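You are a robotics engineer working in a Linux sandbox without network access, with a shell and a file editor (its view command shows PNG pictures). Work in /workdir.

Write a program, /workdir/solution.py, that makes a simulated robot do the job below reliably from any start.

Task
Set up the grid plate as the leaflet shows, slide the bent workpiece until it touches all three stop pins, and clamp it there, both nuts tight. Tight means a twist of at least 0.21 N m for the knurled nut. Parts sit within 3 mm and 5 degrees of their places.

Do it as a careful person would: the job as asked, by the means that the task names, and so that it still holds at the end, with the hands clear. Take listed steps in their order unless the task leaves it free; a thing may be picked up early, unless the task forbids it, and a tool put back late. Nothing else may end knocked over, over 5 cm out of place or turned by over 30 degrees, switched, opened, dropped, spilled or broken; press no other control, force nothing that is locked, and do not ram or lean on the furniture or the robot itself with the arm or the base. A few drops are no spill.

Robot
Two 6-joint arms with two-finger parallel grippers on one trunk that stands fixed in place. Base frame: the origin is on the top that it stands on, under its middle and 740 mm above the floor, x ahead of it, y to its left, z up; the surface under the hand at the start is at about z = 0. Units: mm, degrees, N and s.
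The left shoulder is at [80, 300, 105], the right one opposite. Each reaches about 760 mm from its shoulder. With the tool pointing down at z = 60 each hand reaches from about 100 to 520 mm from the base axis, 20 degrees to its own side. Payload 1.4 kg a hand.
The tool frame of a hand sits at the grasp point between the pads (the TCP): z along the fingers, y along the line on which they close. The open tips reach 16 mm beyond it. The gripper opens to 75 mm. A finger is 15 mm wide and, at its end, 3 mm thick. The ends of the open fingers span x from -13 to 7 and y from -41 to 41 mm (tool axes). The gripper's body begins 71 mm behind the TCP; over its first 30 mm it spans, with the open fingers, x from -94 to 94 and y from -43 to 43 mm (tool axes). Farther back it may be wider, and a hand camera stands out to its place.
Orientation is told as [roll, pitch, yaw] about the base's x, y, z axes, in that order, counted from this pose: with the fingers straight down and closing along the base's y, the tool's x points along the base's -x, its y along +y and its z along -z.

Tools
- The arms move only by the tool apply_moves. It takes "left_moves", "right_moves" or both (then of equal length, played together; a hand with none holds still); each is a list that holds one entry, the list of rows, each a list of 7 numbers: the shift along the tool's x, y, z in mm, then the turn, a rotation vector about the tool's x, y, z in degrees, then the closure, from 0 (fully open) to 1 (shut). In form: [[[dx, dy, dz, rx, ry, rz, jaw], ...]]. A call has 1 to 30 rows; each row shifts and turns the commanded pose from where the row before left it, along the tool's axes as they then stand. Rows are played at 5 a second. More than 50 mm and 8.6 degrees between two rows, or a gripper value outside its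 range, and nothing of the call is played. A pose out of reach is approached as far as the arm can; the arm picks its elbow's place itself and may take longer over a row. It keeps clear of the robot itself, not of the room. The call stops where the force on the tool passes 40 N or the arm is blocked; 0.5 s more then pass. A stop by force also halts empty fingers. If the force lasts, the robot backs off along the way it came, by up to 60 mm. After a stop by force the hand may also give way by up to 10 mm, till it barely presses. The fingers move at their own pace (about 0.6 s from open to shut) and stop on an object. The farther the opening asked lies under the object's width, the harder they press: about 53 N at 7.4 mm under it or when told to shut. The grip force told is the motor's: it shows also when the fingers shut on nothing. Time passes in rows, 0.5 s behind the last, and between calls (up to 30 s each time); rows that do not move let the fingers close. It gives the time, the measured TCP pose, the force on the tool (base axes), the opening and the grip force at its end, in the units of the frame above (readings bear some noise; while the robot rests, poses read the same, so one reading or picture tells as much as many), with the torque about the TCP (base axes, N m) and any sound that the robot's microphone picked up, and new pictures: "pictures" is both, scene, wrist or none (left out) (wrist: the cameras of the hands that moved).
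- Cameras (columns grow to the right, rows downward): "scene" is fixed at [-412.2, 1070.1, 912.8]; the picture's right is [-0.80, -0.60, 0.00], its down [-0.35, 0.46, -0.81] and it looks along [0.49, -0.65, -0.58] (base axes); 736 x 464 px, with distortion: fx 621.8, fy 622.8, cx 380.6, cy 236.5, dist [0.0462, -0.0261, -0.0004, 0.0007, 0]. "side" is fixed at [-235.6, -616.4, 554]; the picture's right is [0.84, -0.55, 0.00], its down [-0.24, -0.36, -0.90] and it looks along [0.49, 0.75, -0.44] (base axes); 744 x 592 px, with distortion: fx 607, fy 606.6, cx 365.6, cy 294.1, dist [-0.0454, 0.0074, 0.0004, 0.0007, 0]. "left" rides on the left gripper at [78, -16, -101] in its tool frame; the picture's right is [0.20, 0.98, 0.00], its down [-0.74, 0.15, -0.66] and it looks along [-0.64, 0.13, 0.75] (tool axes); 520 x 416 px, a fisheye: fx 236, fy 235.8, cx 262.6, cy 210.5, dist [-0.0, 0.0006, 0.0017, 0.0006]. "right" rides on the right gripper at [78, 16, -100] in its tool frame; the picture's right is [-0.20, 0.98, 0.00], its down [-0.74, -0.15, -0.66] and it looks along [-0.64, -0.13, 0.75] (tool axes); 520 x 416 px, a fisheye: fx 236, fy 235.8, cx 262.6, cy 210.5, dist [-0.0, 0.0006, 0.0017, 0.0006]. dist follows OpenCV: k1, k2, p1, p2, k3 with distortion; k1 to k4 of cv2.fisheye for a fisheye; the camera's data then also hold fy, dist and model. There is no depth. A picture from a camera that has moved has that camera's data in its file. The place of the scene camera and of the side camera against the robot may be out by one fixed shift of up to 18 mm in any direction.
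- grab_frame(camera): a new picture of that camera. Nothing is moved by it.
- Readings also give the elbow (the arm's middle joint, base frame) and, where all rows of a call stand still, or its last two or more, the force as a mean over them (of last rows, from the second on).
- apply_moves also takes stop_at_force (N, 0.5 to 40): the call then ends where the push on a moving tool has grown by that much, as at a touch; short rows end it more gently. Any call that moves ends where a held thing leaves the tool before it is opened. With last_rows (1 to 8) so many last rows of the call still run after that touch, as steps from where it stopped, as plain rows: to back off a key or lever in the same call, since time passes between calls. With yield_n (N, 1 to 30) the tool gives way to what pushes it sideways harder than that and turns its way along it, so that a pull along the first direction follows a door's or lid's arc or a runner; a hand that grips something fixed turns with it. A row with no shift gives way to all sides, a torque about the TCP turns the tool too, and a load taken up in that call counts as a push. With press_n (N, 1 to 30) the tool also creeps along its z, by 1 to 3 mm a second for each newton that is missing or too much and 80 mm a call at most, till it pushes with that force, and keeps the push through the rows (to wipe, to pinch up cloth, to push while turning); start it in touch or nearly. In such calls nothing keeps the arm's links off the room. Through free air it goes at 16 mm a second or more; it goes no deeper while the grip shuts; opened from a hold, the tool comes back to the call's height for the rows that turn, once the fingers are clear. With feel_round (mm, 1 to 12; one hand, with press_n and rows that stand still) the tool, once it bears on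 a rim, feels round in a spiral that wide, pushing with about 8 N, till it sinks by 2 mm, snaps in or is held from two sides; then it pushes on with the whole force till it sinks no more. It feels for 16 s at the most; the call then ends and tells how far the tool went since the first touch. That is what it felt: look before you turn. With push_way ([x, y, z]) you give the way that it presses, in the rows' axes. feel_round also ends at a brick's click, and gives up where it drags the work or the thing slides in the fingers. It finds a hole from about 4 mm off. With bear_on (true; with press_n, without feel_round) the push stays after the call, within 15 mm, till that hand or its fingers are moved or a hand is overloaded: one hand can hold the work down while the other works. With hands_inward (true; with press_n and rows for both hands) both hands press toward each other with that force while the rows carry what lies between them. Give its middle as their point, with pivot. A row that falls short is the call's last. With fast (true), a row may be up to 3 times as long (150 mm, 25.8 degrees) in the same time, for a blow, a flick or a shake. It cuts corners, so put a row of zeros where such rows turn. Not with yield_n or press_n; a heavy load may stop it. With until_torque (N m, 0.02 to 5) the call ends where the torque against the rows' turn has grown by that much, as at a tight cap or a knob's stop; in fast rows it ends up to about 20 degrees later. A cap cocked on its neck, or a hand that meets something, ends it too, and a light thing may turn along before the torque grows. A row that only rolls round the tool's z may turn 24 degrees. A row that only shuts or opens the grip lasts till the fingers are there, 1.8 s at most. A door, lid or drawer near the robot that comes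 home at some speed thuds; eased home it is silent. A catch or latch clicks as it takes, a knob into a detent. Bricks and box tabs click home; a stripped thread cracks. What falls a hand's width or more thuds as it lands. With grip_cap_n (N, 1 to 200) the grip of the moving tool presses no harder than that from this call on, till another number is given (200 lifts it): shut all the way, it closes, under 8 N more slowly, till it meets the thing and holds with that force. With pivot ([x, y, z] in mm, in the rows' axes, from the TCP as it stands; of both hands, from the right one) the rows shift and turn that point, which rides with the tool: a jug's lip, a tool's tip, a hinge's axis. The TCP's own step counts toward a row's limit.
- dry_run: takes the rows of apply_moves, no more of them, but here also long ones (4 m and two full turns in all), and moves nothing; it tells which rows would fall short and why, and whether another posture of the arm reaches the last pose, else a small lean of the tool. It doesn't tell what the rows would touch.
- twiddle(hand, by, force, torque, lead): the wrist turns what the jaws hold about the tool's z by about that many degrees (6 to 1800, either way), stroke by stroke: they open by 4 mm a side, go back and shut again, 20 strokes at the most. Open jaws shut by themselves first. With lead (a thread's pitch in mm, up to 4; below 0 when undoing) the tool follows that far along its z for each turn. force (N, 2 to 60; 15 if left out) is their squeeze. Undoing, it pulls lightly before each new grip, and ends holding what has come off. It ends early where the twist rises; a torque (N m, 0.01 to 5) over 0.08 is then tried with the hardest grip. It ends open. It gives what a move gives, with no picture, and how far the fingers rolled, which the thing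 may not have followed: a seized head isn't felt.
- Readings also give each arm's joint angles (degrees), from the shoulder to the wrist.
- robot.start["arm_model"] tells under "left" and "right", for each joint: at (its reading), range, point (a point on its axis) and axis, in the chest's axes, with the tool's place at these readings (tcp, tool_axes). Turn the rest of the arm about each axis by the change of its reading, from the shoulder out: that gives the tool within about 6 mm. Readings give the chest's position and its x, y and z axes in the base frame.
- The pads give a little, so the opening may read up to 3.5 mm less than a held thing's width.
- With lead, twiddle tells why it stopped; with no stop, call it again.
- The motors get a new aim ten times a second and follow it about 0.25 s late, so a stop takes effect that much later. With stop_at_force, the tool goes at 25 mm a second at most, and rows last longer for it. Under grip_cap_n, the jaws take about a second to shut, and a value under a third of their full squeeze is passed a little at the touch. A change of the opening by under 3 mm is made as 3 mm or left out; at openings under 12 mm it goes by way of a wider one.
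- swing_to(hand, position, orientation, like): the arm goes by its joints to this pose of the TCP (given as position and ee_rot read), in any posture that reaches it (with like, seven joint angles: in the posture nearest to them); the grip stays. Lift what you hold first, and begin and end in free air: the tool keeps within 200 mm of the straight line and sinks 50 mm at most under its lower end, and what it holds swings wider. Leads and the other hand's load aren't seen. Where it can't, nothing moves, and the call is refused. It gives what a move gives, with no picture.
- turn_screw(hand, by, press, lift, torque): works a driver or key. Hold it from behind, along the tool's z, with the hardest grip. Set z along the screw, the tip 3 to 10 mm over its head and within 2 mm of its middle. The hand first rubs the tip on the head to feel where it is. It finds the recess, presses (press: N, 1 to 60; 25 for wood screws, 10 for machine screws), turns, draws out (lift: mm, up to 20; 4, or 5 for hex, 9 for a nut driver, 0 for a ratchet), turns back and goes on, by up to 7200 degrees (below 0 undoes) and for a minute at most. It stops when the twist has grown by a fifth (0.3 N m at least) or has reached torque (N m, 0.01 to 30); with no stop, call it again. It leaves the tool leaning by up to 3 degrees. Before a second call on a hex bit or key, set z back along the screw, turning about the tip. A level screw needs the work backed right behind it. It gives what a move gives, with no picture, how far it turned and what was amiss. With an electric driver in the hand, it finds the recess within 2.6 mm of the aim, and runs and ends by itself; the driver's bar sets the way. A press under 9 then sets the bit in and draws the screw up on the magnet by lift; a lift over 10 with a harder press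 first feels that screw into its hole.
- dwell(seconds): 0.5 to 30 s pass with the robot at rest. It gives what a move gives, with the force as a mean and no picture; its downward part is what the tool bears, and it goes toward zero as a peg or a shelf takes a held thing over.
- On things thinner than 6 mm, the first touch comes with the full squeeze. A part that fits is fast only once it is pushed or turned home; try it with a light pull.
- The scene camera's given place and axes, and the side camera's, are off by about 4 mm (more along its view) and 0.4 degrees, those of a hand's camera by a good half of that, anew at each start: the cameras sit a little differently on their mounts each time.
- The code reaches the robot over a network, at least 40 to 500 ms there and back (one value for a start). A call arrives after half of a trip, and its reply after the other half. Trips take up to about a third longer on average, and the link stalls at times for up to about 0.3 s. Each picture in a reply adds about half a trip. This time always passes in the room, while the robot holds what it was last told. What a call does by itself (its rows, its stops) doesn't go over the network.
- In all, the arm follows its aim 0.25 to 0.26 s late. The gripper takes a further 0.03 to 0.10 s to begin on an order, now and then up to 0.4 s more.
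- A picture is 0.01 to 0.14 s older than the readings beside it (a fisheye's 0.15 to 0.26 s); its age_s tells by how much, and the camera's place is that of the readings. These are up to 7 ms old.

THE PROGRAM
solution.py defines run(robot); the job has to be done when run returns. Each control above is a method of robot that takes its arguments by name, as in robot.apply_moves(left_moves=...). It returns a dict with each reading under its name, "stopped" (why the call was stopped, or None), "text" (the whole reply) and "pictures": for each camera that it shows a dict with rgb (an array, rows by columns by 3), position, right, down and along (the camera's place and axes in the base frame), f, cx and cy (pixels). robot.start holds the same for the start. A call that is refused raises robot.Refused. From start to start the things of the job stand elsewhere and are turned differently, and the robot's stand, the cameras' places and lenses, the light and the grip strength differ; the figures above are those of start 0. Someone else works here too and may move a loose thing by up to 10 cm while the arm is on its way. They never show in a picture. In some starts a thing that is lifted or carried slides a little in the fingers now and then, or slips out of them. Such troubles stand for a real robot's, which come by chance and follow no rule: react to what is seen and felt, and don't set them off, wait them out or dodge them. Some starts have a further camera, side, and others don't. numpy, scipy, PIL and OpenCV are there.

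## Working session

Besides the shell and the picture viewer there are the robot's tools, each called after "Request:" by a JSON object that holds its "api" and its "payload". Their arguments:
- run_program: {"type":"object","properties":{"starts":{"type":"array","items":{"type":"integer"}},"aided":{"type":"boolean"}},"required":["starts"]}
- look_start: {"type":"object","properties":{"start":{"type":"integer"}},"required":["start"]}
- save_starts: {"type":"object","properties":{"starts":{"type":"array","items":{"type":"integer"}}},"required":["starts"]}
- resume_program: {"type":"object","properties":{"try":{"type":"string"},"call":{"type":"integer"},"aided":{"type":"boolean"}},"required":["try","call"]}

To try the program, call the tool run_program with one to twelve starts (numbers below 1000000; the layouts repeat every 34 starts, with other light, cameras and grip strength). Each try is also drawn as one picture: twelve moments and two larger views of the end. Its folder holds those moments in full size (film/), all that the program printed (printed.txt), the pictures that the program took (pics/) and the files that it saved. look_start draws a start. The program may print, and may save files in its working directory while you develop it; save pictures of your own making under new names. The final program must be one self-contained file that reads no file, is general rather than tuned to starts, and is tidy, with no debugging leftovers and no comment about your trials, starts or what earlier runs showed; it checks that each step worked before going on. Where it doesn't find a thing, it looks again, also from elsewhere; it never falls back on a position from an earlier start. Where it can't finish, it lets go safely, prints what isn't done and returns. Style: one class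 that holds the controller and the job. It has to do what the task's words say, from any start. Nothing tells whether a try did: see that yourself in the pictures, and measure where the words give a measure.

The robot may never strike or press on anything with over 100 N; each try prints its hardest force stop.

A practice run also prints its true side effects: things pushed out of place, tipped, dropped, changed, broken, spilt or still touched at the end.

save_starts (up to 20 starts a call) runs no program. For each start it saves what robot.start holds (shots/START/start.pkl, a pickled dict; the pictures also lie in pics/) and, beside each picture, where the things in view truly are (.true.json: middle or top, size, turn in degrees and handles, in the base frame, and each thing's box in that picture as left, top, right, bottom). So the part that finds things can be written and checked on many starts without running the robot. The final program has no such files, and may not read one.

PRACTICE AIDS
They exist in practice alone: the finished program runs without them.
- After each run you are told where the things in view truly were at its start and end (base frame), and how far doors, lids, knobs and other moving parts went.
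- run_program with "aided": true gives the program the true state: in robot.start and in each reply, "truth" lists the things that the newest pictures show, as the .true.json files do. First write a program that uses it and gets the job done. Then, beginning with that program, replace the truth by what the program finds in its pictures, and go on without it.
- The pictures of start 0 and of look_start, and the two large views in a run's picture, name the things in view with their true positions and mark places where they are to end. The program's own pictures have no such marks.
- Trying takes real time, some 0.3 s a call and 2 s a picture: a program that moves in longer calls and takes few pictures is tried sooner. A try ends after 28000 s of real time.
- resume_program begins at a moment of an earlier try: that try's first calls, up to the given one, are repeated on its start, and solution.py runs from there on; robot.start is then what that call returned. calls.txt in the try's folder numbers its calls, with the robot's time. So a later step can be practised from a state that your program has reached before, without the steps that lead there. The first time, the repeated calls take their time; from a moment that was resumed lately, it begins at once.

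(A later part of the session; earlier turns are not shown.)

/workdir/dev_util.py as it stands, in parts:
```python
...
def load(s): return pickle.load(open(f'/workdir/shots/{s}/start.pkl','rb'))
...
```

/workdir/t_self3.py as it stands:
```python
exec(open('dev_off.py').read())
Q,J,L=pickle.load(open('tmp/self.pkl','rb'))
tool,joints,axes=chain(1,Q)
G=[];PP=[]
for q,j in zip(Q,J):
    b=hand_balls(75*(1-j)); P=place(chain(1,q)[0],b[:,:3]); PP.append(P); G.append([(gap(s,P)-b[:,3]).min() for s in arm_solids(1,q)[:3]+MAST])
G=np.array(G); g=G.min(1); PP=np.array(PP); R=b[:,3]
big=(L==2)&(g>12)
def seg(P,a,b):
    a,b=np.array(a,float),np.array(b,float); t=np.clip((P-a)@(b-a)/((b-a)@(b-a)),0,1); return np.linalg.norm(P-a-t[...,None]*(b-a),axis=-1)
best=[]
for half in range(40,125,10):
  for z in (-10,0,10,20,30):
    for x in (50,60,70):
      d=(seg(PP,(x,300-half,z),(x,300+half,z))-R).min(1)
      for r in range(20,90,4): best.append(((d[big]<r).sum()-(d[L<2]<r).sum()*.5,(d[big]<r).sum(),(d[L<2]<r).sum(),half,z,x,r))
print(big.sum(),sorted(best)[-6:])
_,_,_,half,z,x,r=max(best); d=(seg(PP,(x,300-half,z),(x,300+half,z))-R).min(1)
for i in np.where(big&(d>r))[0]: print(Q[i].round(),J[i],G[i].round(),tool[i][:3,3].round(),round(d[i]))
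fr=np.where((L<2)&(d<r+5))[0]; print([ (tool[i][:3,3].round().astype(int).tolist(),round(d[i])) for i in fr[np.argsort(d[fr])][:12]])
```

```bash
cd /workdir && cat src/h_job.py src/z_run.py; cat dev_log.py dev_run.py dev_edit.py build.py lg.sh
```

```text
    # ---- The job

    def get_bearings(self):
        """Calibrates both arms on the plate, maps the bench and finds the parts."""
        raised = [(arm, mirrored(arm.side, SURVEY[0])) for arm in self.arms]
        rows = max(len(self.sweep(arm, [q])) for arm, q in raised)
        self.play([(arm, self.sweep(arm, [q], rows)) for arm, q in raised])
        views = self.survey()
        for arm in self.arms:
            self.learn_camera(arm, [view for view in views if view.arm is arm])
        unused = [self.develop(view) for view in views]
        for _ in range(2):
            unused = [view for view in unused if not self.sight_plate(view)]
        if self.plate is None:
            raise Unfinished("the grid plate was not found")
        self.map_bench([view for view in self.rebased(views) if view.arm.sightings])
        self.map_clutter(BIN_HEIGHT)
        for arm in self.arms[::-1]:
            for _ in range(4 if arm.sightings else 7):
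                been = np.array([sighting.q for sighting in arm.sightings] + [view.q for view in views if view.arm is arm][len(SURVEY):] + [arm.q])

                def rate(sight, q):
                    novelty = np.linalg.norm((q[:, None] - been) * [1, 1.5, 1.5, 1, 1, 0.4], axis=2).min(1)
                    return 4 * np.maximum(0, sight[:, 2] + 0.8) + np.abs(q[:, 4]) / 40 - novelty / 30

                view = self.look_at(arm, self.plate[:3, 3], (230, 300, 380), rate)
                if view is not None:
                    views.append(view)
                    self.sight_plate(view)
        self.take_stock(self.rebased(views))

    def rebased(self, views):
        for view in views:
            view.camera = self.camera(view.arm, view.q, view.slack)
        return views

    def offset(self, part, at, view):
        """How far a picture shows a part from a pose on the plate: shift and turn. None if it does not show it there."""
        part.at = at = self.plate_in(view) @ at
        turning = 1 if part.kind.closing is None else 5
        if not self.refit(view, part, pose(position=middle(part)), [2, 2, 2, 1.5, 1.5, turning]):
            return None
        return as_change(np.linalg.inv(at) @ part.at)

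    def sits(self, part, at):
        """Whether a part that was just let go is seen at its place, by the hand as it stands or else from elsewhere."""
        views = [self.develop(self.look(self.busy))]
        while views[-1] is not None:
            off = self.offset(part, at, views[-1])
            if off is not None and np.linalg.norm(off[:3]) < 3.5 and np.linalg.norm(off[3:5]) < 4 and abs(off[5]) < 3:
                part.at = self.plate @ at @ nudge(off * (part.kind.closing is not None))
                return True
            if len(views) == 3:
                break
            views.append(self.look_from(35, place(self.plate @ at, part.kind.middle), (160, 220), views))
        return False

    def install(self, entry):
        """Brings a part to its place in the fixture."""
        kind = entry.kind
        at = shifted(entry.at, OFF_THE_PINS * (kind is WORKPIECE))
        rests = shifted(at, THREAD_LENGTH * Z * (kind is NUT))
        for _ in range(14):
            part = next((part for part in self.candidates(kind) if self.inspect(part) and part.kind is kind), None)
            if part is None:
                raise Unfinished(f"no loose {kind.name} was found")
            if self.carry(part, self.stop(kind, self.plate @ at, name=entry.hole)) and self.sits(part, rests):
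                part.home = entry
                return part
        raise Unfinished(f"the {kind.name} could not be put at {entry.hole}")

    def gaps(self, piece):
        """The workpiece's gaps to the three pins, as a picture from above shows them."""
        view = self.look_from(0, place(self.plate, np.array([-15.0, -5, 17])), (170, 220))
        at = np.linalg.inv(self.plate) @ piece.at
        off = None if view is None else self.offset(piece, at, view)
        if off is None:
            return np.full(3, np.inf)
        piece.at = self.plate @ at @ nudge(off)
        pins = [GRID[entry.hole] + 16 * Z for entry in FIXTURE if entry.kind is PIN]
        return gap(part_solids(piece)[0], place(self.plate, np.array(pins))) - 8

    def slide(self, piece):
        """Slides the workpiece by its flange against the end pin and the side pins, then pushes it home with one finger."""
        goal = self.stop(WORKPIECE, self.plate @ piece.home.at, name=piece.home.hole)
        for _ in range(5):
            step = self.plan(piece, goal, relay=False)
            if self.attempt(self.grasp, piece, step):
                arm, (x, y, _) = step.arm, self.plate[:3, :3].T
                tool = self.tool_for(piece, goal.at, step.tool)
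                tool[2, 3] = self.tool(arm)[2, 3]
                self.glide(arm, shifted(tool, -3 * x + (self.tool(arm) - tool)[:3, 3] @ y * y), 1.5, False)
                self.glide(arm, shifted(tool, -3 * x + 4 * y), 1.5, False)
                self.unhand(arm)
                self.set_jaw(arm, 16, 3)
                self.glide(arm, shifted(tool, 7 * y), 1.5, False)
                self.glide(arm, shifted(tool, -3 * x + 12 * y), 1, False)
                self.glide(arm, shifted(tool, -3 * x), 2)
                self.glide(arm, hover(self.tool(arm)), 8)
            if self.gaps(piece).max() < 0.5:
                return
        raise Unfinished("the workpiece does not touch all three pins")

    def free_turn(self, arm, nut):
        """The widest run of headings, falling, through which an upright hand can turn a nut."""
        yaws = np.arange(180, -180, -6.0)
        q = self.solve(arm, self.on_nut(nut.at, yaws, 0))
        free = self.reachable(arm, q, 5) & self.reachable(arm, self.solve(arm, self.on_nut(nut.at, yaws, HOVER)), 3)
        if free.any():
            free[free] = self.clearance(arm, q[free], NUT.hand, self.obstacles(arm, nut))[1] > 3
        runs = [np.cumprod(np.roll(free, -first)).sum() for first in range(len(yaws))]
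        return yaws[np.argmax(runs)] - 6.0 * np.arange(min(max(runs), 34))

    def on_nut(self, at, yaws, height):
        return at @ pose(turn(Z, yaws) @ DOWN, np.multiply.outer(20 + height + 0 * yaws, Z))

    def tighten(self, nut):
        """Runs a nut down its stud, stroke by stroke, and twists it tight. Tells whether it took the twist."""
        arm, yaws = max(((arm, self.free_turn(arm, nut)) for arm in self.arms),
                        key=lambda choice: len(choice[1]) + 0.5 * (choice[0] is self.busy))
        self.set_jaw(arm, NUT.width + JAW_ROOM - 4, 0)
        if len(yaws) < 5 or not self.travel(arm, self.solve(arm, self.on_nut(nut.at, yaws[0], HOVER))):
            return False
        at = self.plate_in(self.develop(self.look(arm))) @ nut.home.at
        height, tight = max(nut.at[2, 3] - at[2, 3], 0), False
        self.glide(arm, self.on_nut(at, yaws[0], height), 7)
        fall = THREAD_PITCH * (yaws[0] - yaws) / 360
        for _ in range(int(1.6 * THREAD_LENGTH / fall[-1])):
            self.set_jaw(arm, 0, 3)
            if not self.holds(arm, NUT):
                break
            ring = self.solve(arm, self.on_nut(at, yaws[1:], height - 0.8 - fall[1:]))
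            tight = self.play([(arm, ring)], False, until_torque=0.25) and self.twist_tight(arm, at, height, yaws[-1])
            if tight:
                break
            height = max(height - fall[-1], 0)
            self.set_jaw(arm, NUT.width + JAW_ROOM - 4, 2)
            back = yaws[:np.abs((self.yaw_on(arm, at) - yaws + 180) % 360 - 180).argmin() + 1][::-1]
            self.play([(arm, self.solve(arm, self.on_nut(at, np.r_[back[1::2], yaws[0]], height)))], fast=True)
        self.let_go(arm, NUT)
        nut.at = shifted(self.plate @ nut.home.at, (0 if tight else height) * Z)
        return bool(tight)

    def yaw_on(self, arm, at):
        return heading((np.linalg.inv(at) @ self.tool(arm))[:3, :3] @ -X)

    def twist_tight(self, arm, at, height, last):
        """Twists on in small steps till the wrist trails far enough, then eases off. False if the nut still runs."""
        yaw, lags = self.yaw_on(arm, at), [0]
        for turned in np.arange(2, min((yaw - last) % 360 + 4, 40), 1.5):
            self.play([(arm, self.solve(arm, self.on_nut(at, np.array([yaw - turned]), height - 0.8)))], False)
            lags.append(arm.q[5] - arm.aim[5])
            if lags[-1] > TIGHT_LAG:
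                break
        self.play([(arm, [self.joints(arm)])], False)
        return lags[-1] > TIGHT_LAG or len(lags) > 12 and min(lags[-8:]) > LEAST_LAG

    def clamp(self, nut):
        """Tightens a nut and sees that it is down on its strap."""
        for _ in range(3):
            if self.tighten(nut) and self.sits(nut, nut.home.at):
                return
        raise Unfinished(f"the nut at {nut.home.hole} is not tight")

    def work(self):
        self.get_bearings()
        for part in list(filter(self.on_plate, self.parts)):
            self.inspect(part)
        for entry in FIXTURE:
            part = self.install(entry)
            if entry.kind is WORKPIECE:
                piece = part
                self.slide(piece)
            elif entry.kind is STRAP and entry.hole == STUDS[-1] and self.gaps(piece).max() > 0.5:
                self.slide(piece)
        nuts = [part for part in self.parts if part.home and part.kind is NUT]
        for nut in nuts + nuts[:1]:
            self.clamp(nut)

    def run(self):
        try:
            self.work()
            print("The workpiece is clamped against its three pins and both nuts are tight.")
        except (Unfinished, self.robot.Refused) as trouble:
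            left = [f"{entry.kind.name} at {entry.hole}" for entry in FIXTURE if entry not in [part.home for part in self.parts]]
            print(f"Not done: {trouble}. Not in place: {', '.join(left) or 'nothing'}. The workpiece is not clamped.")
        for arm in self.arms:
            if arm.held:
                self.set_aside(arm)
        for arm in sorted(self.arms, key=lambda arm: arm is not self.busy):
            self.park(arm)


def run(robot):
    Fixturer(robot).run()

# ---- dev logging
import pickle,time
np.set_printoptions(suppress=True,linewidth=200,precision=1)
LOG=open('log.txt','w'); F=None; VIEWS=[]
def log(*a): print(f"{getattr(F,'reply',{}).get('t',0):.0f}s #{CALLS[0]}",*a,file=LOG,flush=True)
CALLS=[0]; CAP=[2000]
class Spy:
    def __init__(s,r): s.r=r; s.start=r.start; s.Refused=r.Refused
    def __getattr__(s,n):
        def call(**k):
            if getattr(F,'reply',{}).get('t',0)>CAP[0]: raise TimeoutError('time cap')
            CALLS[0]+=1; out=getattr(s.r,n)(**k)
            if out.get('stopped') or n not in('apply_moves','grab_frame') or 'press_n' in k or 'sound' in out['text'] or 'short' in out['text']: log(n,'|',' '.join(l for l in out['text'].splitlines() if not l.startswith(('left_','right_','chest','t:')))[:600])
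            return out
        return call
def wrap(name,after):
    old=getattr(Fixturer,name)
    def new(self,*a,**k):
        t=time.process_time(); r=old(self,*a,**k); after(self,r,time.process_time()-t,*a,**k); return r
    setattr(Fixturer,name,new)
def _look(f,v,dt,arm):
    v.n=len(VIEWS); v.t=getattr(f,'reply',{}).get('t',0)
    VIEWS.append(dict(hand=arm.name,rgb=cv2.imencode('.png',v.rgb)[1],q=v.q,slack=v.slack,width=v.width,lens=v.lens,others=[q for _,q in v.others],fits=[],errors=arm.errors,plate=f.plate,t=v.t))
wrap('look',_look)
_fo=fit_outline
def fit_outline(views,kind,at,frame,spread,reaches):
    r=_fo(views,kind,at,frame,spread,reaches); v=views[0]
    if hasattr(v,'n'):
        VIEWS[v.n]['fits'].append((kind.name,at,r.at,r.quality,v.camera)); reaches[0]==7 or log(f'  fit v{v.n} {kind.name} q={r.quality:.2f}',r.change,'at',place(r.at,kind.middle))
    return r
wrap('plan',lambda f,r,dt,part,goal,holder=None,relay=True: log('plan',part.kind.name,'held' if holder else '',r and f"{r.arm.name} cost {r.cost:.1f} stop {r.stop.name} {r.stop.at[:3,3]} axis {r.stop.at[:3,2]} toolz {r.tool[:3,2]} q {f.solve(r.arm,r.tool).round()}",f'{dt:.1f}cpu'))
wrap('grasp',lambda f,r,dt,part,step: log('grasp',r,'w',step.arm.width,part.grip is not None and part.grip[:3,3]))
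wrap('plate_in',lambda f,r,dt,v: log('  plate_in',r is not f.plate and as_change(np.linalg.inv(f.plate)@r)))
def _glide(f,r,dt,arm,goal,*a,**k):
    if arm.held or r: log('  glide',r or '',f.tool(arm)[:3,3]-goal[:3,3],'F',arm.force,'w',arm.width)
wrap('glide',_glide)
wrap('settle',lambda f,r,dt,arm,goal,*a,**k: log('  settle',r,f.tool(arm)[:3,3]-goal[:3,3]))
wrap('go',lambda f,r,dt,arm,goal: r or log('GO FAILED',arm.name,goal,f.joints(arm)))
def desc(g): return f"{g.kind.name} {g.score:.2f} {middle(g)} t{np.degrees(np.arccos(np.clip(g.at[2,2],-1,1))):.0f} y{heading(g.at[:3,0]):.0f}"
wrap('identify',lambda f,r,dt,views,part: log(' identify',[v.n for v in views],' | '.join(map(desc,r)),f'{dt:.1f}cpu'))
wrap('recognise',lambda f,r,dt,views,*a: log(' recognise',[v.n for v in views],' | '.join(map(desc,r)),f'{dt:.1f}cpu'))
wrap('inspect',lambda f,r,dt,part: r or log('INSPECT FAILED',desc(part)))
wrap('put',lambda f,r,dt,part,step: log('put' if r else 'PUT FAILED',step.stop.name,'grip',part.grip[:3,3]))
wrap('stir',lambda f,r,dt,arm,*a: log('  STIR',f.tool(arm)[:3,3],'F',arm.force))
wrap('drag',lambda f,r,dt,p: log('DRAG',f.tool(f.busy)[:3,2:].T,p.at[:3,3]))
wrap('dropped',lambda f,r,dt,arm: r and log('DROPPED',f.tool(arm)[:3,3]))
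wrap('offset',lambda f,r,dt,part,at,v: log('  offset',v.n,r))
wrap('sits',lambda f,r,dt,part,at: log('sits' if r else 'SITS FAILED',part.kind.name))
wrap('gaps',lambda f,r,dt,part: log('gaps',r.round(2).tolist()))
wrap('free_turn',lambda f,r,dt,arm,nut: log('free_turn',arm.name,r[:1],len(r)))
wrap('twist_tight',lambda f,r,dt,arm,at,h,last: log('twist_tight',r,f'h {h:.1f}','T',f.reply[arm.name+'_wrist_torque']))
wrap('tighten',lambda f,r,dt,nut: log('tighten' if r else 'TIGHTEN FAILED'))
wrap('install',lambda f,r,dt,e: log('=== installed',e.kind.name,e.hole))
wrap('get_bearings',lambda f,r,dt: log('plate',f.plate[:3,3],heading(f.plate[:3,0]),[len(a.sightings) for a in f.arms],len(f.leaflet),len(f.rack),f'{dt:.0f}cpu'))
def dump(f):
    pickle.dump(f.robot.start,open('start.pkl','wb')); pickle.dump(VIEWS,open('views.pkl','wb'))
    pickle.dump(dict(plate=f.plate,arms=[(a.errors,a.mount,getattr(a,'gains',None)) for a in f.arms]),open('cal.pkl','wb'))
def run(robot):
    global F
    F=f=Fixturer(Spy(robot)); t=time.process_time()
    try: f.run()
    except Exception:
        import traceback; log('CRASH',traceback.format_exc()); print('CRASH',traceback.format_exc()[-300:])
    finally:
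        dump(f); import resource; log('END cpu',round(time.process_time()-t),'rss',resource.getrusage(0).ru_maxrss//1024,'views',len(VIEWS))
def sub(path,old,new):
    path='/workdir/src/'+path+'.py' if '.' not in path else path
    s=open(path).read(); assert s.count(old)==1,(path,s.count(old),old); open(path,'w').write(s.replace(old,new))
def method(path,name,new):
    """replace a method or function by name"""
    import re
    path='/workdir/src/'+path+'.py'; s=open(path).read()
    m=re.search(r'^( *)def '+name+r'\(.*?(?=^\1(?:def |# ----)|^(?!\1)\S|\Z)' if re.search(r'^    def '+name+r'\(',s,re.M) else r'^()def '+name+r'\(.*?(?=^\S)|^def '+name+r'\(.*',s,re.S|re.M)
    old=m.group(0); tail=old[len(old.rstrip('\n')):]
    open(path,'w').write(s[:m.start()]+(new.strip('\n')+tail if new else '')+s[m.end():])
import glob,sys
src=''.join(open(f).read() for f in sorted(glob.glob('/workdir/src/[a-y]_*.py')))
tail=''.join(open(f).read() for f in sys.argv[1:]) if sys.argv[1:] else open('/workdir/src/z_run.py').read()
open('/workdir/solution.py','w').write(src+tail)
compile(src+tail,'solution.py','exec'); print(len((src+tail).splitlines()),'lines')
#!/bin/bash
# lg.sh RUN from_pattern lines [exclude]
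awk -v p="$2" 'f||$0~p{f=1;print}' runs/$1/log.txt | grep -v "${4:-plate_in\|  glide\|settle\|SEAT grip}" | sed 's/  */ /g; s/\[ /[/g; s/ \]/]/g; s/[0-9.]*cpu//' | cut -c1-${W:-190} | head -$3
```

```bash
cd /workdir && cat exp7.py; cat dev_off.py; ls runs | tail -20; head -c 700 shots/0/pics/000_scene.true.json 2>/dev/null || ls shots/0 shots/0/*
```

```text
import pickle,re
def run(robot):
    f=Fixturer(robot); arm=f.arms[0]
    for a in f.arms: a.errors=a.errors*0
    raised=[(a,mirrored(a.side,SURVEY[0])) for a in f.arms]; n=max(len(f.sweep(a,[q])) for a,q in raised)
    f.play([(a,f.sweep(a,[q],n)) for a,q in raised]); f.park(f.arms[1]); f.go(arm,np.array([20,-5,5,-20,0,0.]))
    rng=np.random.default_rng(1); out=[]
    while len(out)<700:
        if rng.random()<.7: p=[60,300,0]+turn(Z,rng.uniform(-140,140))[:,0]*rng.uniform(50,190)
        else: p=turn(Z,rng.uniform(-60,100))[:,0]*rng.uniform(30,150)
        p[2]=rng.uniform(10,60) if rng.random()<.6 else rng.uniform(60,220)
        T=pose(turn(Z,rng.uniform(-180,180))@turn(Y,rng.uniform(-55,40))@turn(X,rng.normal(0,15))@DOWN,p); q=joints_for(1,T)
        if not f.reachable(arm,q,3): continue
        safe=np.array([np.clip(q[0],-60,120),0,8,-25,q[4],q[5]]); jaw=rng.choice([0,.5])
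        path=np.vstack([np.linspace(arm.aim,safe,6),safe+(q-safe)*np.linspace(.28,1,25)[:,None]])
        try: r=robot.dry_run(left_moves=[[[*s,jaw] for s in steps_between(chain(1,path)[0]).tolist()]])
        except robot.Refused as e: print(e); continue
        out.append((path,jaw,r['text']))
    pickle.dump(out,open('dry.pkl','wb'))
import pickle,glob,time,sys,json
from dev_util import save,tile,truth
def source(): return ''.join(open(f).read() for f in sorted(glob.glob('/workdir/src/[a-y]_*.py')))
exec(source())
np.set_printoptions(suppress=True,linewidth=180,precision=2)
def offline(run,name='survey.pkl'):
    f=Fixturer(Record(start=pickle.load(open(f'runs/{run}/start.pkl','rb')))); return f,views_of(f,run,name)
def views_of(f,run,name):
    A={a.name:a for a in f.arms}
    return [Record(**{**d,'arm':A[d['hand']],'others':list(zip(f.arms,d['others']))}) for d in pickle.load(open(f'runs/{run}/{name}','rb'))]
def bright(im): 
    im=im.astype(np.float32); return (255*np.clip(im/np.percentile(im,99.5),0,1)**.7).astype(np.uint8)
def loaded(run,name='views.pkl'):
    f,V=offline(run,name); c=pickle.load(open(f'runs/{run}/cal.pkl','rb')); f.plate=c['plate']
    for a,(e,m,g) in zip(f.arms,c['arms']): a.errors,a.mount,a.gains=e,m,g; a.base=base_error(a.side,e)
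    return f,V
def billboard(v,c,size,px=300):
    """picture rectified on the plane through c facing the camera, z up"""
    d=unit(c-v.camera[:3,3]); r=unit(np.cross(d,Z)) if abs(d[2])<.97 else unit(np.cross(d,X)); u=np.cross(r,d); a=np.linspace(-.5,.5,px)*size
    uv=project(v,c+a[None,:,None]*r-a[:,None,None]*u).astype(np.float32)
    im=cv2.remap((v.rgb*v.arm.gains).astype(np.float32),uv,None,cv2.INTER_CUBIC)
    def to(P):
        w=P-v.camera[:3,3]; w=v.camera[:3,3]+w*(((c-v.camera[:3,3])@d)/(w@d))[...,None]-c
        return np.stack([(w@r/size+.5)*(px-1),(.5-w@u/size)*(px-1)],-1)
    return (255*np.clip(im/max(60,np.percentile(im,99.5)),0,1)**.65).astype(np.uint8),to,np.degrees(np.arccos(-d[2]))

def calibrated(run,name='survey.pkl'):
    f,V=offline(run,name)
    for a in f.arms: f.learn_camera(a,[v for v in V if v.arm is a][:6])
    left=[f.develop(v) for v in V]
    for _ in range(2): left=[v for v in left if not f.sight_plate(v)]
    for v in V: v.camera=f.camera(v.arm,v.q,v.slack)
    return f,V
def overlay(v,kind,at,size=None,px=300,text=''):
    P=np.vstack([c for _,c in kind.pieces]); c=place(at,(P.min(0)+P.max(0))/2); size=size or np.linalg.norm(np.ptp(P,axis=0))*1.05+6
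    im,to,off=billboard(v,c,size,px); im=im.copy()
    for col,pts,pix,n in outline(v,kind,at):
        for p in to(pts): cv2.circle(im,(int(p[0]*8),int(p[1]*8)),7,(255,0,255),-1,cv2.LINE_AA,3)
    cv2.putText(im,f'{off:.0f}deg '+text,(3,12),0,.4,(255,255,0)); return im
SHORT={'rest pad':'pad','stop pin':'pin','spacer sleeve':'sleeve','knurled nut':'nut','clamp strap':'strap','bent steel workpiece':'workpiece'}
KIND={k.name:k for k in (PAD,PIN,SLEEVE,NUT,STRAP,WORKPIECE)}
def logged(run):
    run=sorted(glob.glob(f'/workdir/runs/{run}*'))[0]
    f=Fixturer(Record(start=pickle.load(open(run+'/start.pkl','rb')))); c=pickle.load(open(run+'/cal.pkl','rb')); f.plate=c['plate']
    for a,(e,m,g) in zip(f.arms,c['arms']): a.errors,a.mount,a.gains=e,m,g; a.base=base_error(a.side,e)
    A={a.name:a for a in f.arms}; L=pickle.load(open(run+'/views.pkl','rb'))
    def get(n):
        d=L[n]; return f.develop(Record(**{**d,'rgb':cv2.imdecode(d['rgb'],1),'arm':A[d['hand']],'others':list(zip(f.arms,d['others']))}))
    return f,L,get
def cached(run):
    import os
    p=f'/workdir/runs/{run}/cal.pkl'
    if not os.path.exists(p):
        f,V=calibrated(run); pickle.dump(dict(plate=f.plate,arms=[(a.errors,a.mount,a.gains) for a in f.arms]),open(p,'wb'))
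    f,V=loaded(run,'survey.pkl'); return f,[f.develop(v) for v in V]
def all_truth(s):
    T={}
    for c in ('scene','left','right','side'):
        try:
            for t in json.load(open(f'/workdir/shots/{s%34}/pics/000_{c}.true.json'))['things']: T[t['name'],tuple(t['centre'])]=t
        except FileNotFoundError: pass
    return list(T.values())
def draw_map(f):
    im=np.zeros((*f.clear.shape,3),np.uint8); im[f.clear]=(0,60,0); im[~f.clear]=(70,70,70)
    for s,c in zip(f.furniture[::-1],[(255,255,0),(200,80,80),(80,80,255),(255,255,255)]): im[gap(s,CELLS+12*Z)<0]=c
    for p in f.parts:
        for s in part_solids(p): im[np.min([gap(s,CELLS+z*Z) for z in range(1,60,6)],0)<1]=(255,0,255)
    return im.transpose(1,0,2)[::-1,::-1]
def judge(found,s):
    out=[]; T=[t for t in all_truth(s) if t['name'] in SHORT]; used=set()
    for t in T:
        c=[(np.linalg.norm(place(g.at,(g.kind.corners.min(0)+g.kind.corners.max(0))/2)-t['centre']),k) for k,g in enumerate(found) if g.kind.name==SHORT[t['name']]]
        d,k=min(c,default=(999,0))
        if d>22: out.append(f"MISS:{SHORT[t['name']]}{t['centre']}"); continue
        g=found[k]; used.add(k); tilt=np.degrees(np.arccos(np.clip(g.at[2,2],-1,1))); dy=(heading(g.at[:3,0])-t['yaw']+180)%360-180
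        out.append(f"{g.kind.name[:3]} {g.score:.2f}/{d:.0f}"+(f" TILT{tilt:.0f}vs{t['tilt']}" if abs(tilt-t['tilt'])>15 else '')+(f' YAW{dy:.0f}' if g.kind.closing is not None and abs(dy)>15 else ''))
    return ' '.join(out)+' || '+' '.join(f"{g.kind.name[:3]} {g.score:.2f}@{middle(g)[0]:.0f},{middle(g)[1]:.0f}" for k,g in enumerate(found) if k not in used)
def stocked(run,n=None):
    f,L,get=logged(run); t0=[k for k,d in enumerate(L) if d['fits']][0]
    f.take_stock([get(k) for k in range(n or t0)]); return f,L,get
013_start0
014_start0
015_start0
016_start0
016_start12
016_start29
017_start0
018_start0
019_start1
019_start10
019_start12
019_start2
019_start25
019_start6
020_start1
020_start10
020_start12
020_start2
020_start25
020_start6
{"time_s": 0.0, "things": [{"name": "rest pad", "centre": [460.0, 477.0, 15.0], "size": [26.0, 26.0, 29.0], "yaw": -156.0, "tilt": 0, "foot_top_z": [0.0, 29.0], "box": [214, 295, 228, 310]}, {"name": "rest pad", "centre": [392.0, 191.0, 15.0], "size": [26.0, 26.0, 29.0], "yaw": 142.0, "tilt": 0, "foot_top_z": [0.0, 29.0], "box": [327, 242, 339, 256]}, {"name": "rest pad", "centre": [393.0, 279.0, 15.0], "size": [26.0, 26.0, 29.0], "yaw": 138.0, "tilt": 0, "foot_top_z": [0.0, 29.0], "box": [302, 260, 314, 275]}, {"name": "stop pin", "centre": [277.0, 598.0, 28.0], "size": [16.0, 16.0, 56.0], "yaw": -51.0, "tilt": 0, "foot_top_z": [0.0, 56.0], "box": [231, 360, 243, 385]}, {"name": "stop pin",
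```

```bash
cd /workdir && grep -h "out of reach\|fall short\|fell short" runs/0*/log.txt | sed 's/  */ /g' | cut -c1-420 | awk 'NR%7==1' | head -12; cat t_self4.py | head -60
```

```text
1098s #560 apply_moves | left hand out of reach, approached as far as the arm can: row 4 (row 4: the arm would meet the robot's body; short by 3.0 mm and 1.0 degrees) left joints allow a turn about the tool's z of: [130.0, -140.0]
1152s #581 apply_moves | left hand out of reach, approached as far as the arm can: row 3 (row 3: the arm would meet the robot's body; short by 3.0 mm and 0.0 degrees) left joints allow a turn about the tool's z of: [130.0, -130.0]
1238s #634 apply_moves | right hand out of reach, approached as far as the arm can: row 11 (row 11: the arm would meet the other arm; short by 6.0 mm and 2.0 degrees) right joints allow a turn about the tool's z of: [0.0, -20.0]
437s #185 glide out of reach [ 0. 0. -30.] F [ 2.1 4.8 -0.4] w 14.9
exec(open('t_self3.py').read().split('def seg')[0])
import re
D=pickle.load(open('runs/018_start0/dry.pkl','rb'))
big=(L==2)&(g>22)
for i in np.where(big)[0][:10]:
    p,j,t=[d for d in D if (np.abs(d[0]-Q[i]).sum(1)<1e-9).any()][0]
    print(Q[i].round(),tool[i][:3,3].round(),'->',chain(1,p[-1])[0][:3,3].round(),re.sub(r'row (\d+)(, \d+)*, (\d+) ',r'\1..\3 ',t)[27:150])
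def grid(xs,ys,zs): return np.array([[x,y,z] for x in xs for y in ys for z in zs],float)
bp=grid(range(-90,91,15),(-40,-20,0,20,40),range(-130,21,15)); B=place(tool,bp)
ap=grid(range(0,121,30),range(-130,131,20),range(-20,121,20)); left=(L==2)&(g>12)
D=np.minimum(*[np.linalg.norm(B[:,:,None].astype(np.float32)-(ap[ap[:,1]>0]*[1,s,1]+[0,300,0]).astype(np.float32),axis=-1) for s in (1,-1)]) if 0 else None
A=ap[ap[:,1]>0]; best=[]
for a in A:
    d=np.minimum(*[np.linalg.norm(B-(a*[1,s,1]+[0,300,0]),axis=-1) for s in (1,-1)]); thr=np.sort(d[L<2],0)[3]; c=(d[left]<thr).sum(0); j=c.argmax(); best.append((c[j],a.tolist(),bp[j].tolist(),round(thr[j])))
print(left.sum(),*sorted(best)[-5:],sep='\n')
```

```bash
cd /workdir && python -c "
import pickle,re,collections
D=pickle.load(open('runs/018_start0/dry.pkl','rb'))
c=collections.Counter(re.sub(r'-?\d+(\.\d+)?','N',re.sub(r'(\d+, )+\d+','LIST',d[2])) for d in D)
for k,n in c.most_common(12): print(n,repr(k))
print([d[2] for d in D if 'short' in d[2]][3:6])
"; ./lg.sh 020_start10 plate 400 | grep "===\|^[0-9]*s #[0-9]* plate \|tighten\|gaps\|END" | cut -c1-80
```

```text
265 'every row is in reach'
261 "left hand would fall short: row LIST (row N: the arm would meet the robot's body; short by N mm and N degrees; no clear posture reaches the last pose from here)"
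47 "left hand would fall short: row LIST (row N: the arm would meet the robot's body; short by N mm and N degrees; no clear posture reaches the last pose from here; it does with the tool turned by [N.LIST.N, N] degrees about the base axes)"
47 "left hand would fall short: row LIST (row N: the arm would meet the robot's body; short by N mm and N degrees; no clear posture reaches the last pose from here; it does with the tool turned by [N.LIST.LIST.N] degrees about the base axes)"
22 "left hand would fall short: row LIST (row N: the arm would meet the robot's body; short by N mm and N degrees; another posture of the arm reaches the last pose)"
19 "left hand would fall short: row LIST (row N: the arm would meet the robot's body; short by N mm and N degrees; no clear posture reaches the last pose from here; it does with the tool turned by [N, N, N] degrees about the base axes)"
13 "left hand would fall short: row LIST (row N: the arm would meet the robot's body; short by N mm and N degrees; no clear posture reaches the last pose from here; it does with the tool turned by [N, N.LIST.N] degrees about the base axes)"
9 "left hand would fall short: row N (row N: the arm would meet the robot's body; short by N mm and N degrees; no clear posture reaches the last pose from here; it does with the tool turned by [N.LIST.N, N] degrees about the base axes)"
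8 "left hand would fall short: row N (row N: the arm would meet the robot's body; short by N mm and N degrees; no clear posture reaches the last pose from here; it does with the tool turned by [N.LIST.LIST.N] degrees about the base axes)"
5 "left hand would fall short: row N (row N: the arm would meet the robot's body; short by N mm and N degrees; no clear posture reaches the last pose from here; it does with the tool turned by [N, N.LIST.N] degrees about the base axes)"
2 "left hand would fall short: row N (row N: the arm would meet the robot's body; short by N mm and N degrees; no clear posture reaches the last pose from here)"
1 "left hand would fall short: row N (row N: the arm would meet the robot's body; short by N mm and N degrees; no clear posture reaches the last pose from here; it does with the tool turned by [N, N, N] degrees about the base axes)"
["left hand would fall short: row 26, 27, 28, 29, 30 (row 26: the arm would meet the robot's body; short by 6.0 mm and 0.0 degrees; no clear posture reaches the last pose from here; it does with the tool turned by [-6.0, 27.0, -13.0] degrees about the base axes)", "left hand would fall short: row 22, 23, 24, 25, 26, 27, 28, 29, 30 (row 22: the arm would meet the robot's body; short by 4.0 mm and 0.0 degrees; no clear posture reaches the last pose from here)", "left hand would fall short: row 26, 27, 28, 29, 30 (row 26: the arm would meet the robot's body; short by 7.0 mm and 1.0 degrees; no clear posture reaches the last pose from here; it does with the tool turned by [-2.0, 15.0, 1.0] degrees about the base axes)"]
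133s #49 plate [308.2 130.5 22.] -90.17752893059291 [9, 8] 1 1 
188s #69 === installed pad C3
271s #108 === installed pad E3
311s #126 === installed pad D2
342s #147 === installed pin B3
532s #237 === installed pin C4
865s #383 === installed pin E4
903s #402 === installed workpiece D3
937s #417 gaps [-0.49, 1.32, -0.65]
958s #431 gaps [-0.89, -0.0, -0.43]
1002s #453 === installed sleeve C1
1076s #486 === installed sleeve E1
1136s #517 === installed strap C1
1181s #544 === installed strap E1
1192s #547 gaps [-0.55, 0.02, 0.1]
1237s #570 === installed nut C1
1295s #598 === installed nut E1
1525s #663 tighten
1742s #729 tighten
1757s #741 tighten
1761s #743 END  210 rss 482 views 133
```

```bash
cd /workdir && sed -n 1,400p runs/020_start12/calls.txt | sed -n '120,175p' | cut -c1-150; ls runs/020_start12
```

```text
120 301.6 s apply_moves
121 302.4 s apply_moves
122 304.1 s apply_moves
123 305.4 s apply_moves
124 315.1 s apply_moves
125 316.9 s apply_moves
126 316.9 s grab_frame
127 327.1 s apply_moves
128 330.1 s apply_moves
129 330.1 s grab_frame
130 340.1 s apply_moves
131 343.4 s apply_moves
132 343.4 s grab_frame
133 344.8 s apply_moves
134 345.6 s apply_moves
135 347.6 s apply_moves
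136 353.9 s apply_moves
137 355.1 s apply_moves
138 356.6 s apply_moves
139 358.4 s apply_moves
140 363.8 s apply_moves
141 368.0 s apply_moves
142 368.1 s grab_frame
143 375.7 s apply_moves
144 375.7 s grab_frame
145 377.4 s apply_moves
146 378.2 s apply_moves
147 379.9 s apply_moves
148 381.8 s apply_moves
149 384.8 s apply_moves
150 384.8 s grab_frame
151 386.2 s apply_moves
152 387.0 s apply_moves
153 388.7 s apply_moves
154 389.7 s apply_moves
155 391.2 s apply_moves
156 393.0 s apply_moves
157 393.1 s grab_frame
158 396.8 s apply_moves
159 396.9 s grab_frame
160 401.7 s apply_moves
161 401.8 s grab_frame
162 403.5 s apply_moves
163 404.6 s apply_moves
164 405.3 s apply_moves
165 406.1 s apply_moves
166 407.6 s apply_moves
167 409.0 s apply_moves
168 413.1 s apply_moves
169 413.3 s grab_frame
170 414.7 s apply_moves
171 415.5 s apply_moves
172 416.3 s apply_moves
173 417.3 s apply_moves
174 418.1 s apply_moves
175 419.8 s apply_moves
cal.pkl
calls.txt
film
film.png
log.txt
pics
printed.txt
solution.py
start.pkl
views.pkl
```

```bash
cd /workdir && W=150 ./lg.sh 020_start10 "installed pin B3" 120 "fit v\|offset" | cut -d' ' -f1,3- | head -110
```

```text
342s === installed pin B3
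347s identify [40] pin 0.57 [131.8 258. 34.] t0 y-0 | pin 0.34 [124.7 263.2 19.3] t127 y-25 
353s identify [40, 41] pin 0.67 [131.9 257.9 34.2] t0 y-0 | pin 0.27 [136.9 262.3 29.8] t25 y45 
353s plan pin right cost 12.4 stop None [131.8 258.1 -0.8] axis [0. -0. 1.] toolz [-0.2 0.8 -0.6] q [77. 34. 1. -84. 23. 17.] 
385s settle False [0.5 -0. -1.7]
387s grasp True w 15.0 [34.7 -0. 39.7]
388s glide [-0.5 -3.3 -13.9] F [0. 0.2 -4.3] w 15.0
388s plan pin held right cost 1.8 stop C4 [348.3 170.4 8.] axis [0. 0. 1.] toolz [0.4 0.7 -0.6] q [58. 29. 8. -89. 3. 1.] 
392s plate_in [2. -0.5 -2.3 -0.1 -0.7 0.1]
394s glide [0.7 -2.2 2.2] F [1.1 1.3 2.4] w 14.7
398s settle False [0.1 -0.8 0.2]
400s glide [2.5 1.9 12.6] F [-0.5 -1.7 6.8] w 15.0
406s STIR [343.8 163.1 68.9] F [2.2 3.7 3.6]
407s glide [0.4 -0.5 -1.3] F [-2.2 -4.1 -3.1] w 15.0
411s settle False [-0.5 -1.1 -0.5]
412s glide [1.8 1. 12.2] F [0. -1.5 7.4] w 15.0
419s STIR [344.2 162.8 68.2] F [1.7 -0.2 4.8]
420s glide [2.8 2.3 -4.9] F [0.3 0.1 -3.5] w 15.0
423s settle True [0. 0.2 -0.8]
425s glide [2.5 2.2 10.2] F [-1.4 -2.4 1.7] w 15.0
431s STIR [343. 161.9 63.5] F [2.8 3.8 0.1]
432s glide [0.7 -1.2 -2.3] F [-2.8 -5.8 -4.2] w 15.0
434s settle True [0.4 0. 0.8]
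436s glide [2.2 0.8 10.6] F [1.7 0.3 1.7] w 15.0
442s STIR [343. 162. 65.] F [5. 6.8 -0.8]
444s glide [-1.5 -0.3 -1.9] F [-1.7 1.8 -3.8] w 15.0
447s settle False [0. 0.8 0.9]
449s glide [0.3 2.3 9.9] F [-0.1 0.3 1.3] w 15.0
455s STIR [344. 161.5 64.] F [3.9 2.5 -0.3]
457s glide [1.8 0.3 -1.2] F [1.2 -0.2 -3.6] w 15.0
457s PUT FAILED C4 grip [33.8 -0.2 38.2]
457s plan pin held right cost 3.0 stop C4 [348.3 170.4 8.] axis [0. 0. 1.] toolz [-0.2 0.8 -0.6] q [48. 40. -13. -62. 43. 42.] 
460s plate_in False
463s glide [-1.6 -0.7 -0.5] F [2.6 2.9 0.6] w 15.0
466s settle False [-1. -0.4 1.]
468s glide [3.4 4.1 11.5] F [-5.3 -2.4 1.4] w 15.0
475s STIR [359.4 171.7 70.1] F [7.2 4.8 0.4]
476s glide [3. 1.4 -4.9] F [1.8 0.9 -3.2] w 15.0
480s settle False [0.4 0.3 1.3]
482s glide [4.3 5.7 12.5] F [2.2 1.2 2.2] w 15.0
488s STIR [357.5 170.3 73.9] F [5.1 3. 0.8]
489s glide [2.8 3.1 5.8] F [-5.8 -3.2 -3.3] w 15.0
493s settle False [0.3 0.1 2.1]
495s glide [1.4 0.1 10.5] F [3. -0.6 4.2] w 15.0
502s STIR [352.7 158.9 63.9] F [4.1 1.7 0.4]
503s glide [2.5 -1. -6.1] F [-1. -2.6 -3.8] w 15.0
506s settle False [1.6 0.5 2.3]
508s glide [2.5 4.9 12.] F [5.2 3. 3.4] w 15.0
515s STIR [351.7 165.2 70.4] F [7.9 6.3 1.2]
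516s glide [-3.8 -0.5 2.7] F [-3.4 -2.9 -2.3] w 15.0
519s settle False [-1.2 -1.1 0.3]
521s glide [-1.6 0. 10.8] F [-0.8 -1.4 4.6] w 15.0
528s STIR [351.5 160.4 60.2] F [2.8 0.6 -0.3]
529s glide [0.4 0.2 1.7] F [0.4 -0.1 2.] w 15.0
529s put C4 grip [35.4 -0. 35.9]
532s plate_in [1.5 2.3 -0.7 -0. 0.1 0.2]
532s sits pin
532s === installed pin C4
543s identify [46] pin 0.60 [198.5 315.3 5.8] t90 y-67 | pin 0.48 [205.5 312.1 15.3] t62 y58 
547s identify [46, 47] pin 0.60 [198.5 315.3 5.8] t90 y-65 | pin 0.47 [201.2 301.8 6.3] t90 y-76 
547s plan pin left cost 11.7 stop None [204.5 280.8 5.8] axis [-0.2 1. -0.] toolz [0.1 -0.5 -0.9] q [55. 0. 53. -31. -20. 41.] 
554s grasp False w 32.1 False
557s identify [49] pin 0.37 [197.9 315.4 6.4] t90 y94 | pin 0.29 [199.2 301.9 6.7] t90 y-96 
562s identify [49, 50] pin 0.45 [197.9 315.4 6.4] t90 y94 | pin 0.36 [199.2 301.9 6.7] t90 y-96 
562s plan pin left cost 14.4 stop None [203.5 280.8 6.4] axis [-0.2 1. 0.] toolz [0.1 -0.6 -0.8] q [56. 7. 52. -30. -24. 37.] 
570s grasp False w 31.9 False
573s identify [52] pin 0.41 [199. 315.4 6.8] t90 y94 | pin 0.32 [201.2 303. 7.9] t90 y108 
579s identify [52, 53] pin 0.52 [199. 315.4 6.8] t90 y94 | pin 0.41 [201.2 303. 7.9] t90 y108 
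579s plan pin left cost 18.2 stop None [206.1 281.1 6.7] axis [-0.2 1. 0.] toolz [0.1 -0.6 -0.8] q [57. 6. 53. -30. -24. 38.] 
588s grasp False w 32.1 False
591s identify [55] pin 0.42 [198.7 315.4 6.4] t90 y95 | pin 0.35 [202. 302.3 5.7] t90 y-79 
597s identify [55, 56] pin 0.52 [198.7 315.4 6.3] t90 y95 | pin 0.45 [202. 302.3 5.7] t90 y-79 
597s plan pin left cost 20.6 stop None [205.6 281.1 6.3] axis [-0.2 1. 0.] toolz [-0. 0. -1.] q [-16. -24. 58. -33. -0. -62.] 
614s settle True [-0.4 0.2 -0.5]
617s grasp True w 15.0 [-20.9 -0. 11.2]
618s glide [-0.7 0.2 -0.7] F [-0.8 0.4 -2.7] w 15.0
618s plan pin held left cost 13.0 stop None [177.5 449.7 7.8] axis [-0.5 0.9 0.] toolz [-0. -0. -1.] q [46. -15. 52. -36. 1. -106.] 
626s settle False [-0.3 -1.2 -0.2]
627s glide [-0.4 -0.7 -0.2] F [0.1 2.2 0.9] w 15.0
628s glide [-1.1 -1.4 0.4] F [-0.7 -0.1 2.7] w 15.0
628s put None grip [-21.5 -0. 10.8]
634s identify [59] pin 0.69 [158.7 477.8 6.2] t90 y122 | pin 0.46 [164.6 466.8 7.2] t90 y-144 
634s plan pin left cost 10.1 stop None [176.7 447.8 6.2] axis [-0.5 0.9 0.] toolz [0.3 -0.5 -0.8] q [87. 27. 23. -19. -19. 29.] 
642s grasp False w 31.7 False
645s identify [61] pin 0.48 [157.4 477.2 6.5] t90 y122 | pin 0.37 [163.9 465.1 5.5] t90 y-81 
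650s identify [61, 62] pin 0.47 [157.4 477.3 6.6] t90 y122 | pin 0.38 [163.4 465.2 5.6] t90 y136 
650s plan pin left cost 13.9 stop None [176.6 448.1 6.5] axis [-0.5 0.8 0.] toolz [0.3 -0.5 -0.8] q [88. 26. 25. -19. -20. 30.] 
657s grasp False w 31.9 False
660s identify [64] pin 0.49 [157.4 476.9 7.1] t90 y122 | pin 0.41 [163.2 464.8 6.] t90 y127 
664s identify [64, 65] pin 0.49 [157.4 476.9 7.] t90 y121 | pin 0.37 [163.3 464.9 6.1] t90 y128 
664s plan pin left cost 17.7 stop None [176.4 447.5 6.9] axis [-0.5 0.8 0.] toolz [0.3 -0.5 -0.8] q [88. 27. 24. -19. -19. 30.] 
672s grasp False w 32.1 False
675s identify [67] pin 0.43 [157. 476.9 6.5] t90 y124 | pin 0.33 [162.2 464.5 6.8] t90 y-138 
679s identify [67, 68] pin 0.47 [157.1 477. 6.5] t90 y124 | pin 0.33 [162.2 464.5 6.8] t90 y-138 
679s plan pin left cost 20.4 stop None [176.5 447.8 6.5] axis [-0.6 0.8 0.] toolz [-0. 0. -1.] q [46. -16. 53. -36. 1. -103.] 
696s settle True [-0.5 -0.4 0.4]
698s grasp True w 14.7 [-19.6 -0. 12.5]
699s glide [-0. 0.5 -0.8] F [-0.7 1.1 -4.2] w 14.7
699s plan pin held left cost 12.9 stop None [195. 480. 7.8] axis [-1. 0. 0.] toolz [0. -0. -1.] q [50. -2. 41. -38. 0. -50.] 
707s settle True [0. 0.2 0.]
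708s glide [0.3 -0. -0.4] F [2. 3. -0.8] w 14.7
709s glide [-0. 0.1 0.9] F [0.2 0.6 2.] w 14.7
709s put None grip [-18.7 -0.1 12.2]
715s identify [71] pin 0.62 [158.4 478.2 7.1] t90 y3 | pin 0.46 [171.5 478.7 6.] t90 y174 
715s plan pin left cost 10.0 stop None [193.4 478.4 7.3] axis [-1. -0. -0.] toolz [0.6 0. -0.8] q [107. -1. 57. -44. -35. 69.] 
726s grasp False w 32.3 False
730s identify [73] pin 0.46 [158.8 476.7 3.6] t90 y-3 | pin 0.46 [172.1 477.2 5.] t90 y-1 
734s identify [73, 74] pin 0.54 [158.7 476.6 3.4] t90 y-3 | pin 0.45 [172. 477.1 5.] t90 y-0 
734s plan pin None 
740s identify [75] pin 0.50 [160.3 477.8 5.6] t90 y-1 | pin 0.47 [172.3 477.4 5.3] t90 y1 
```

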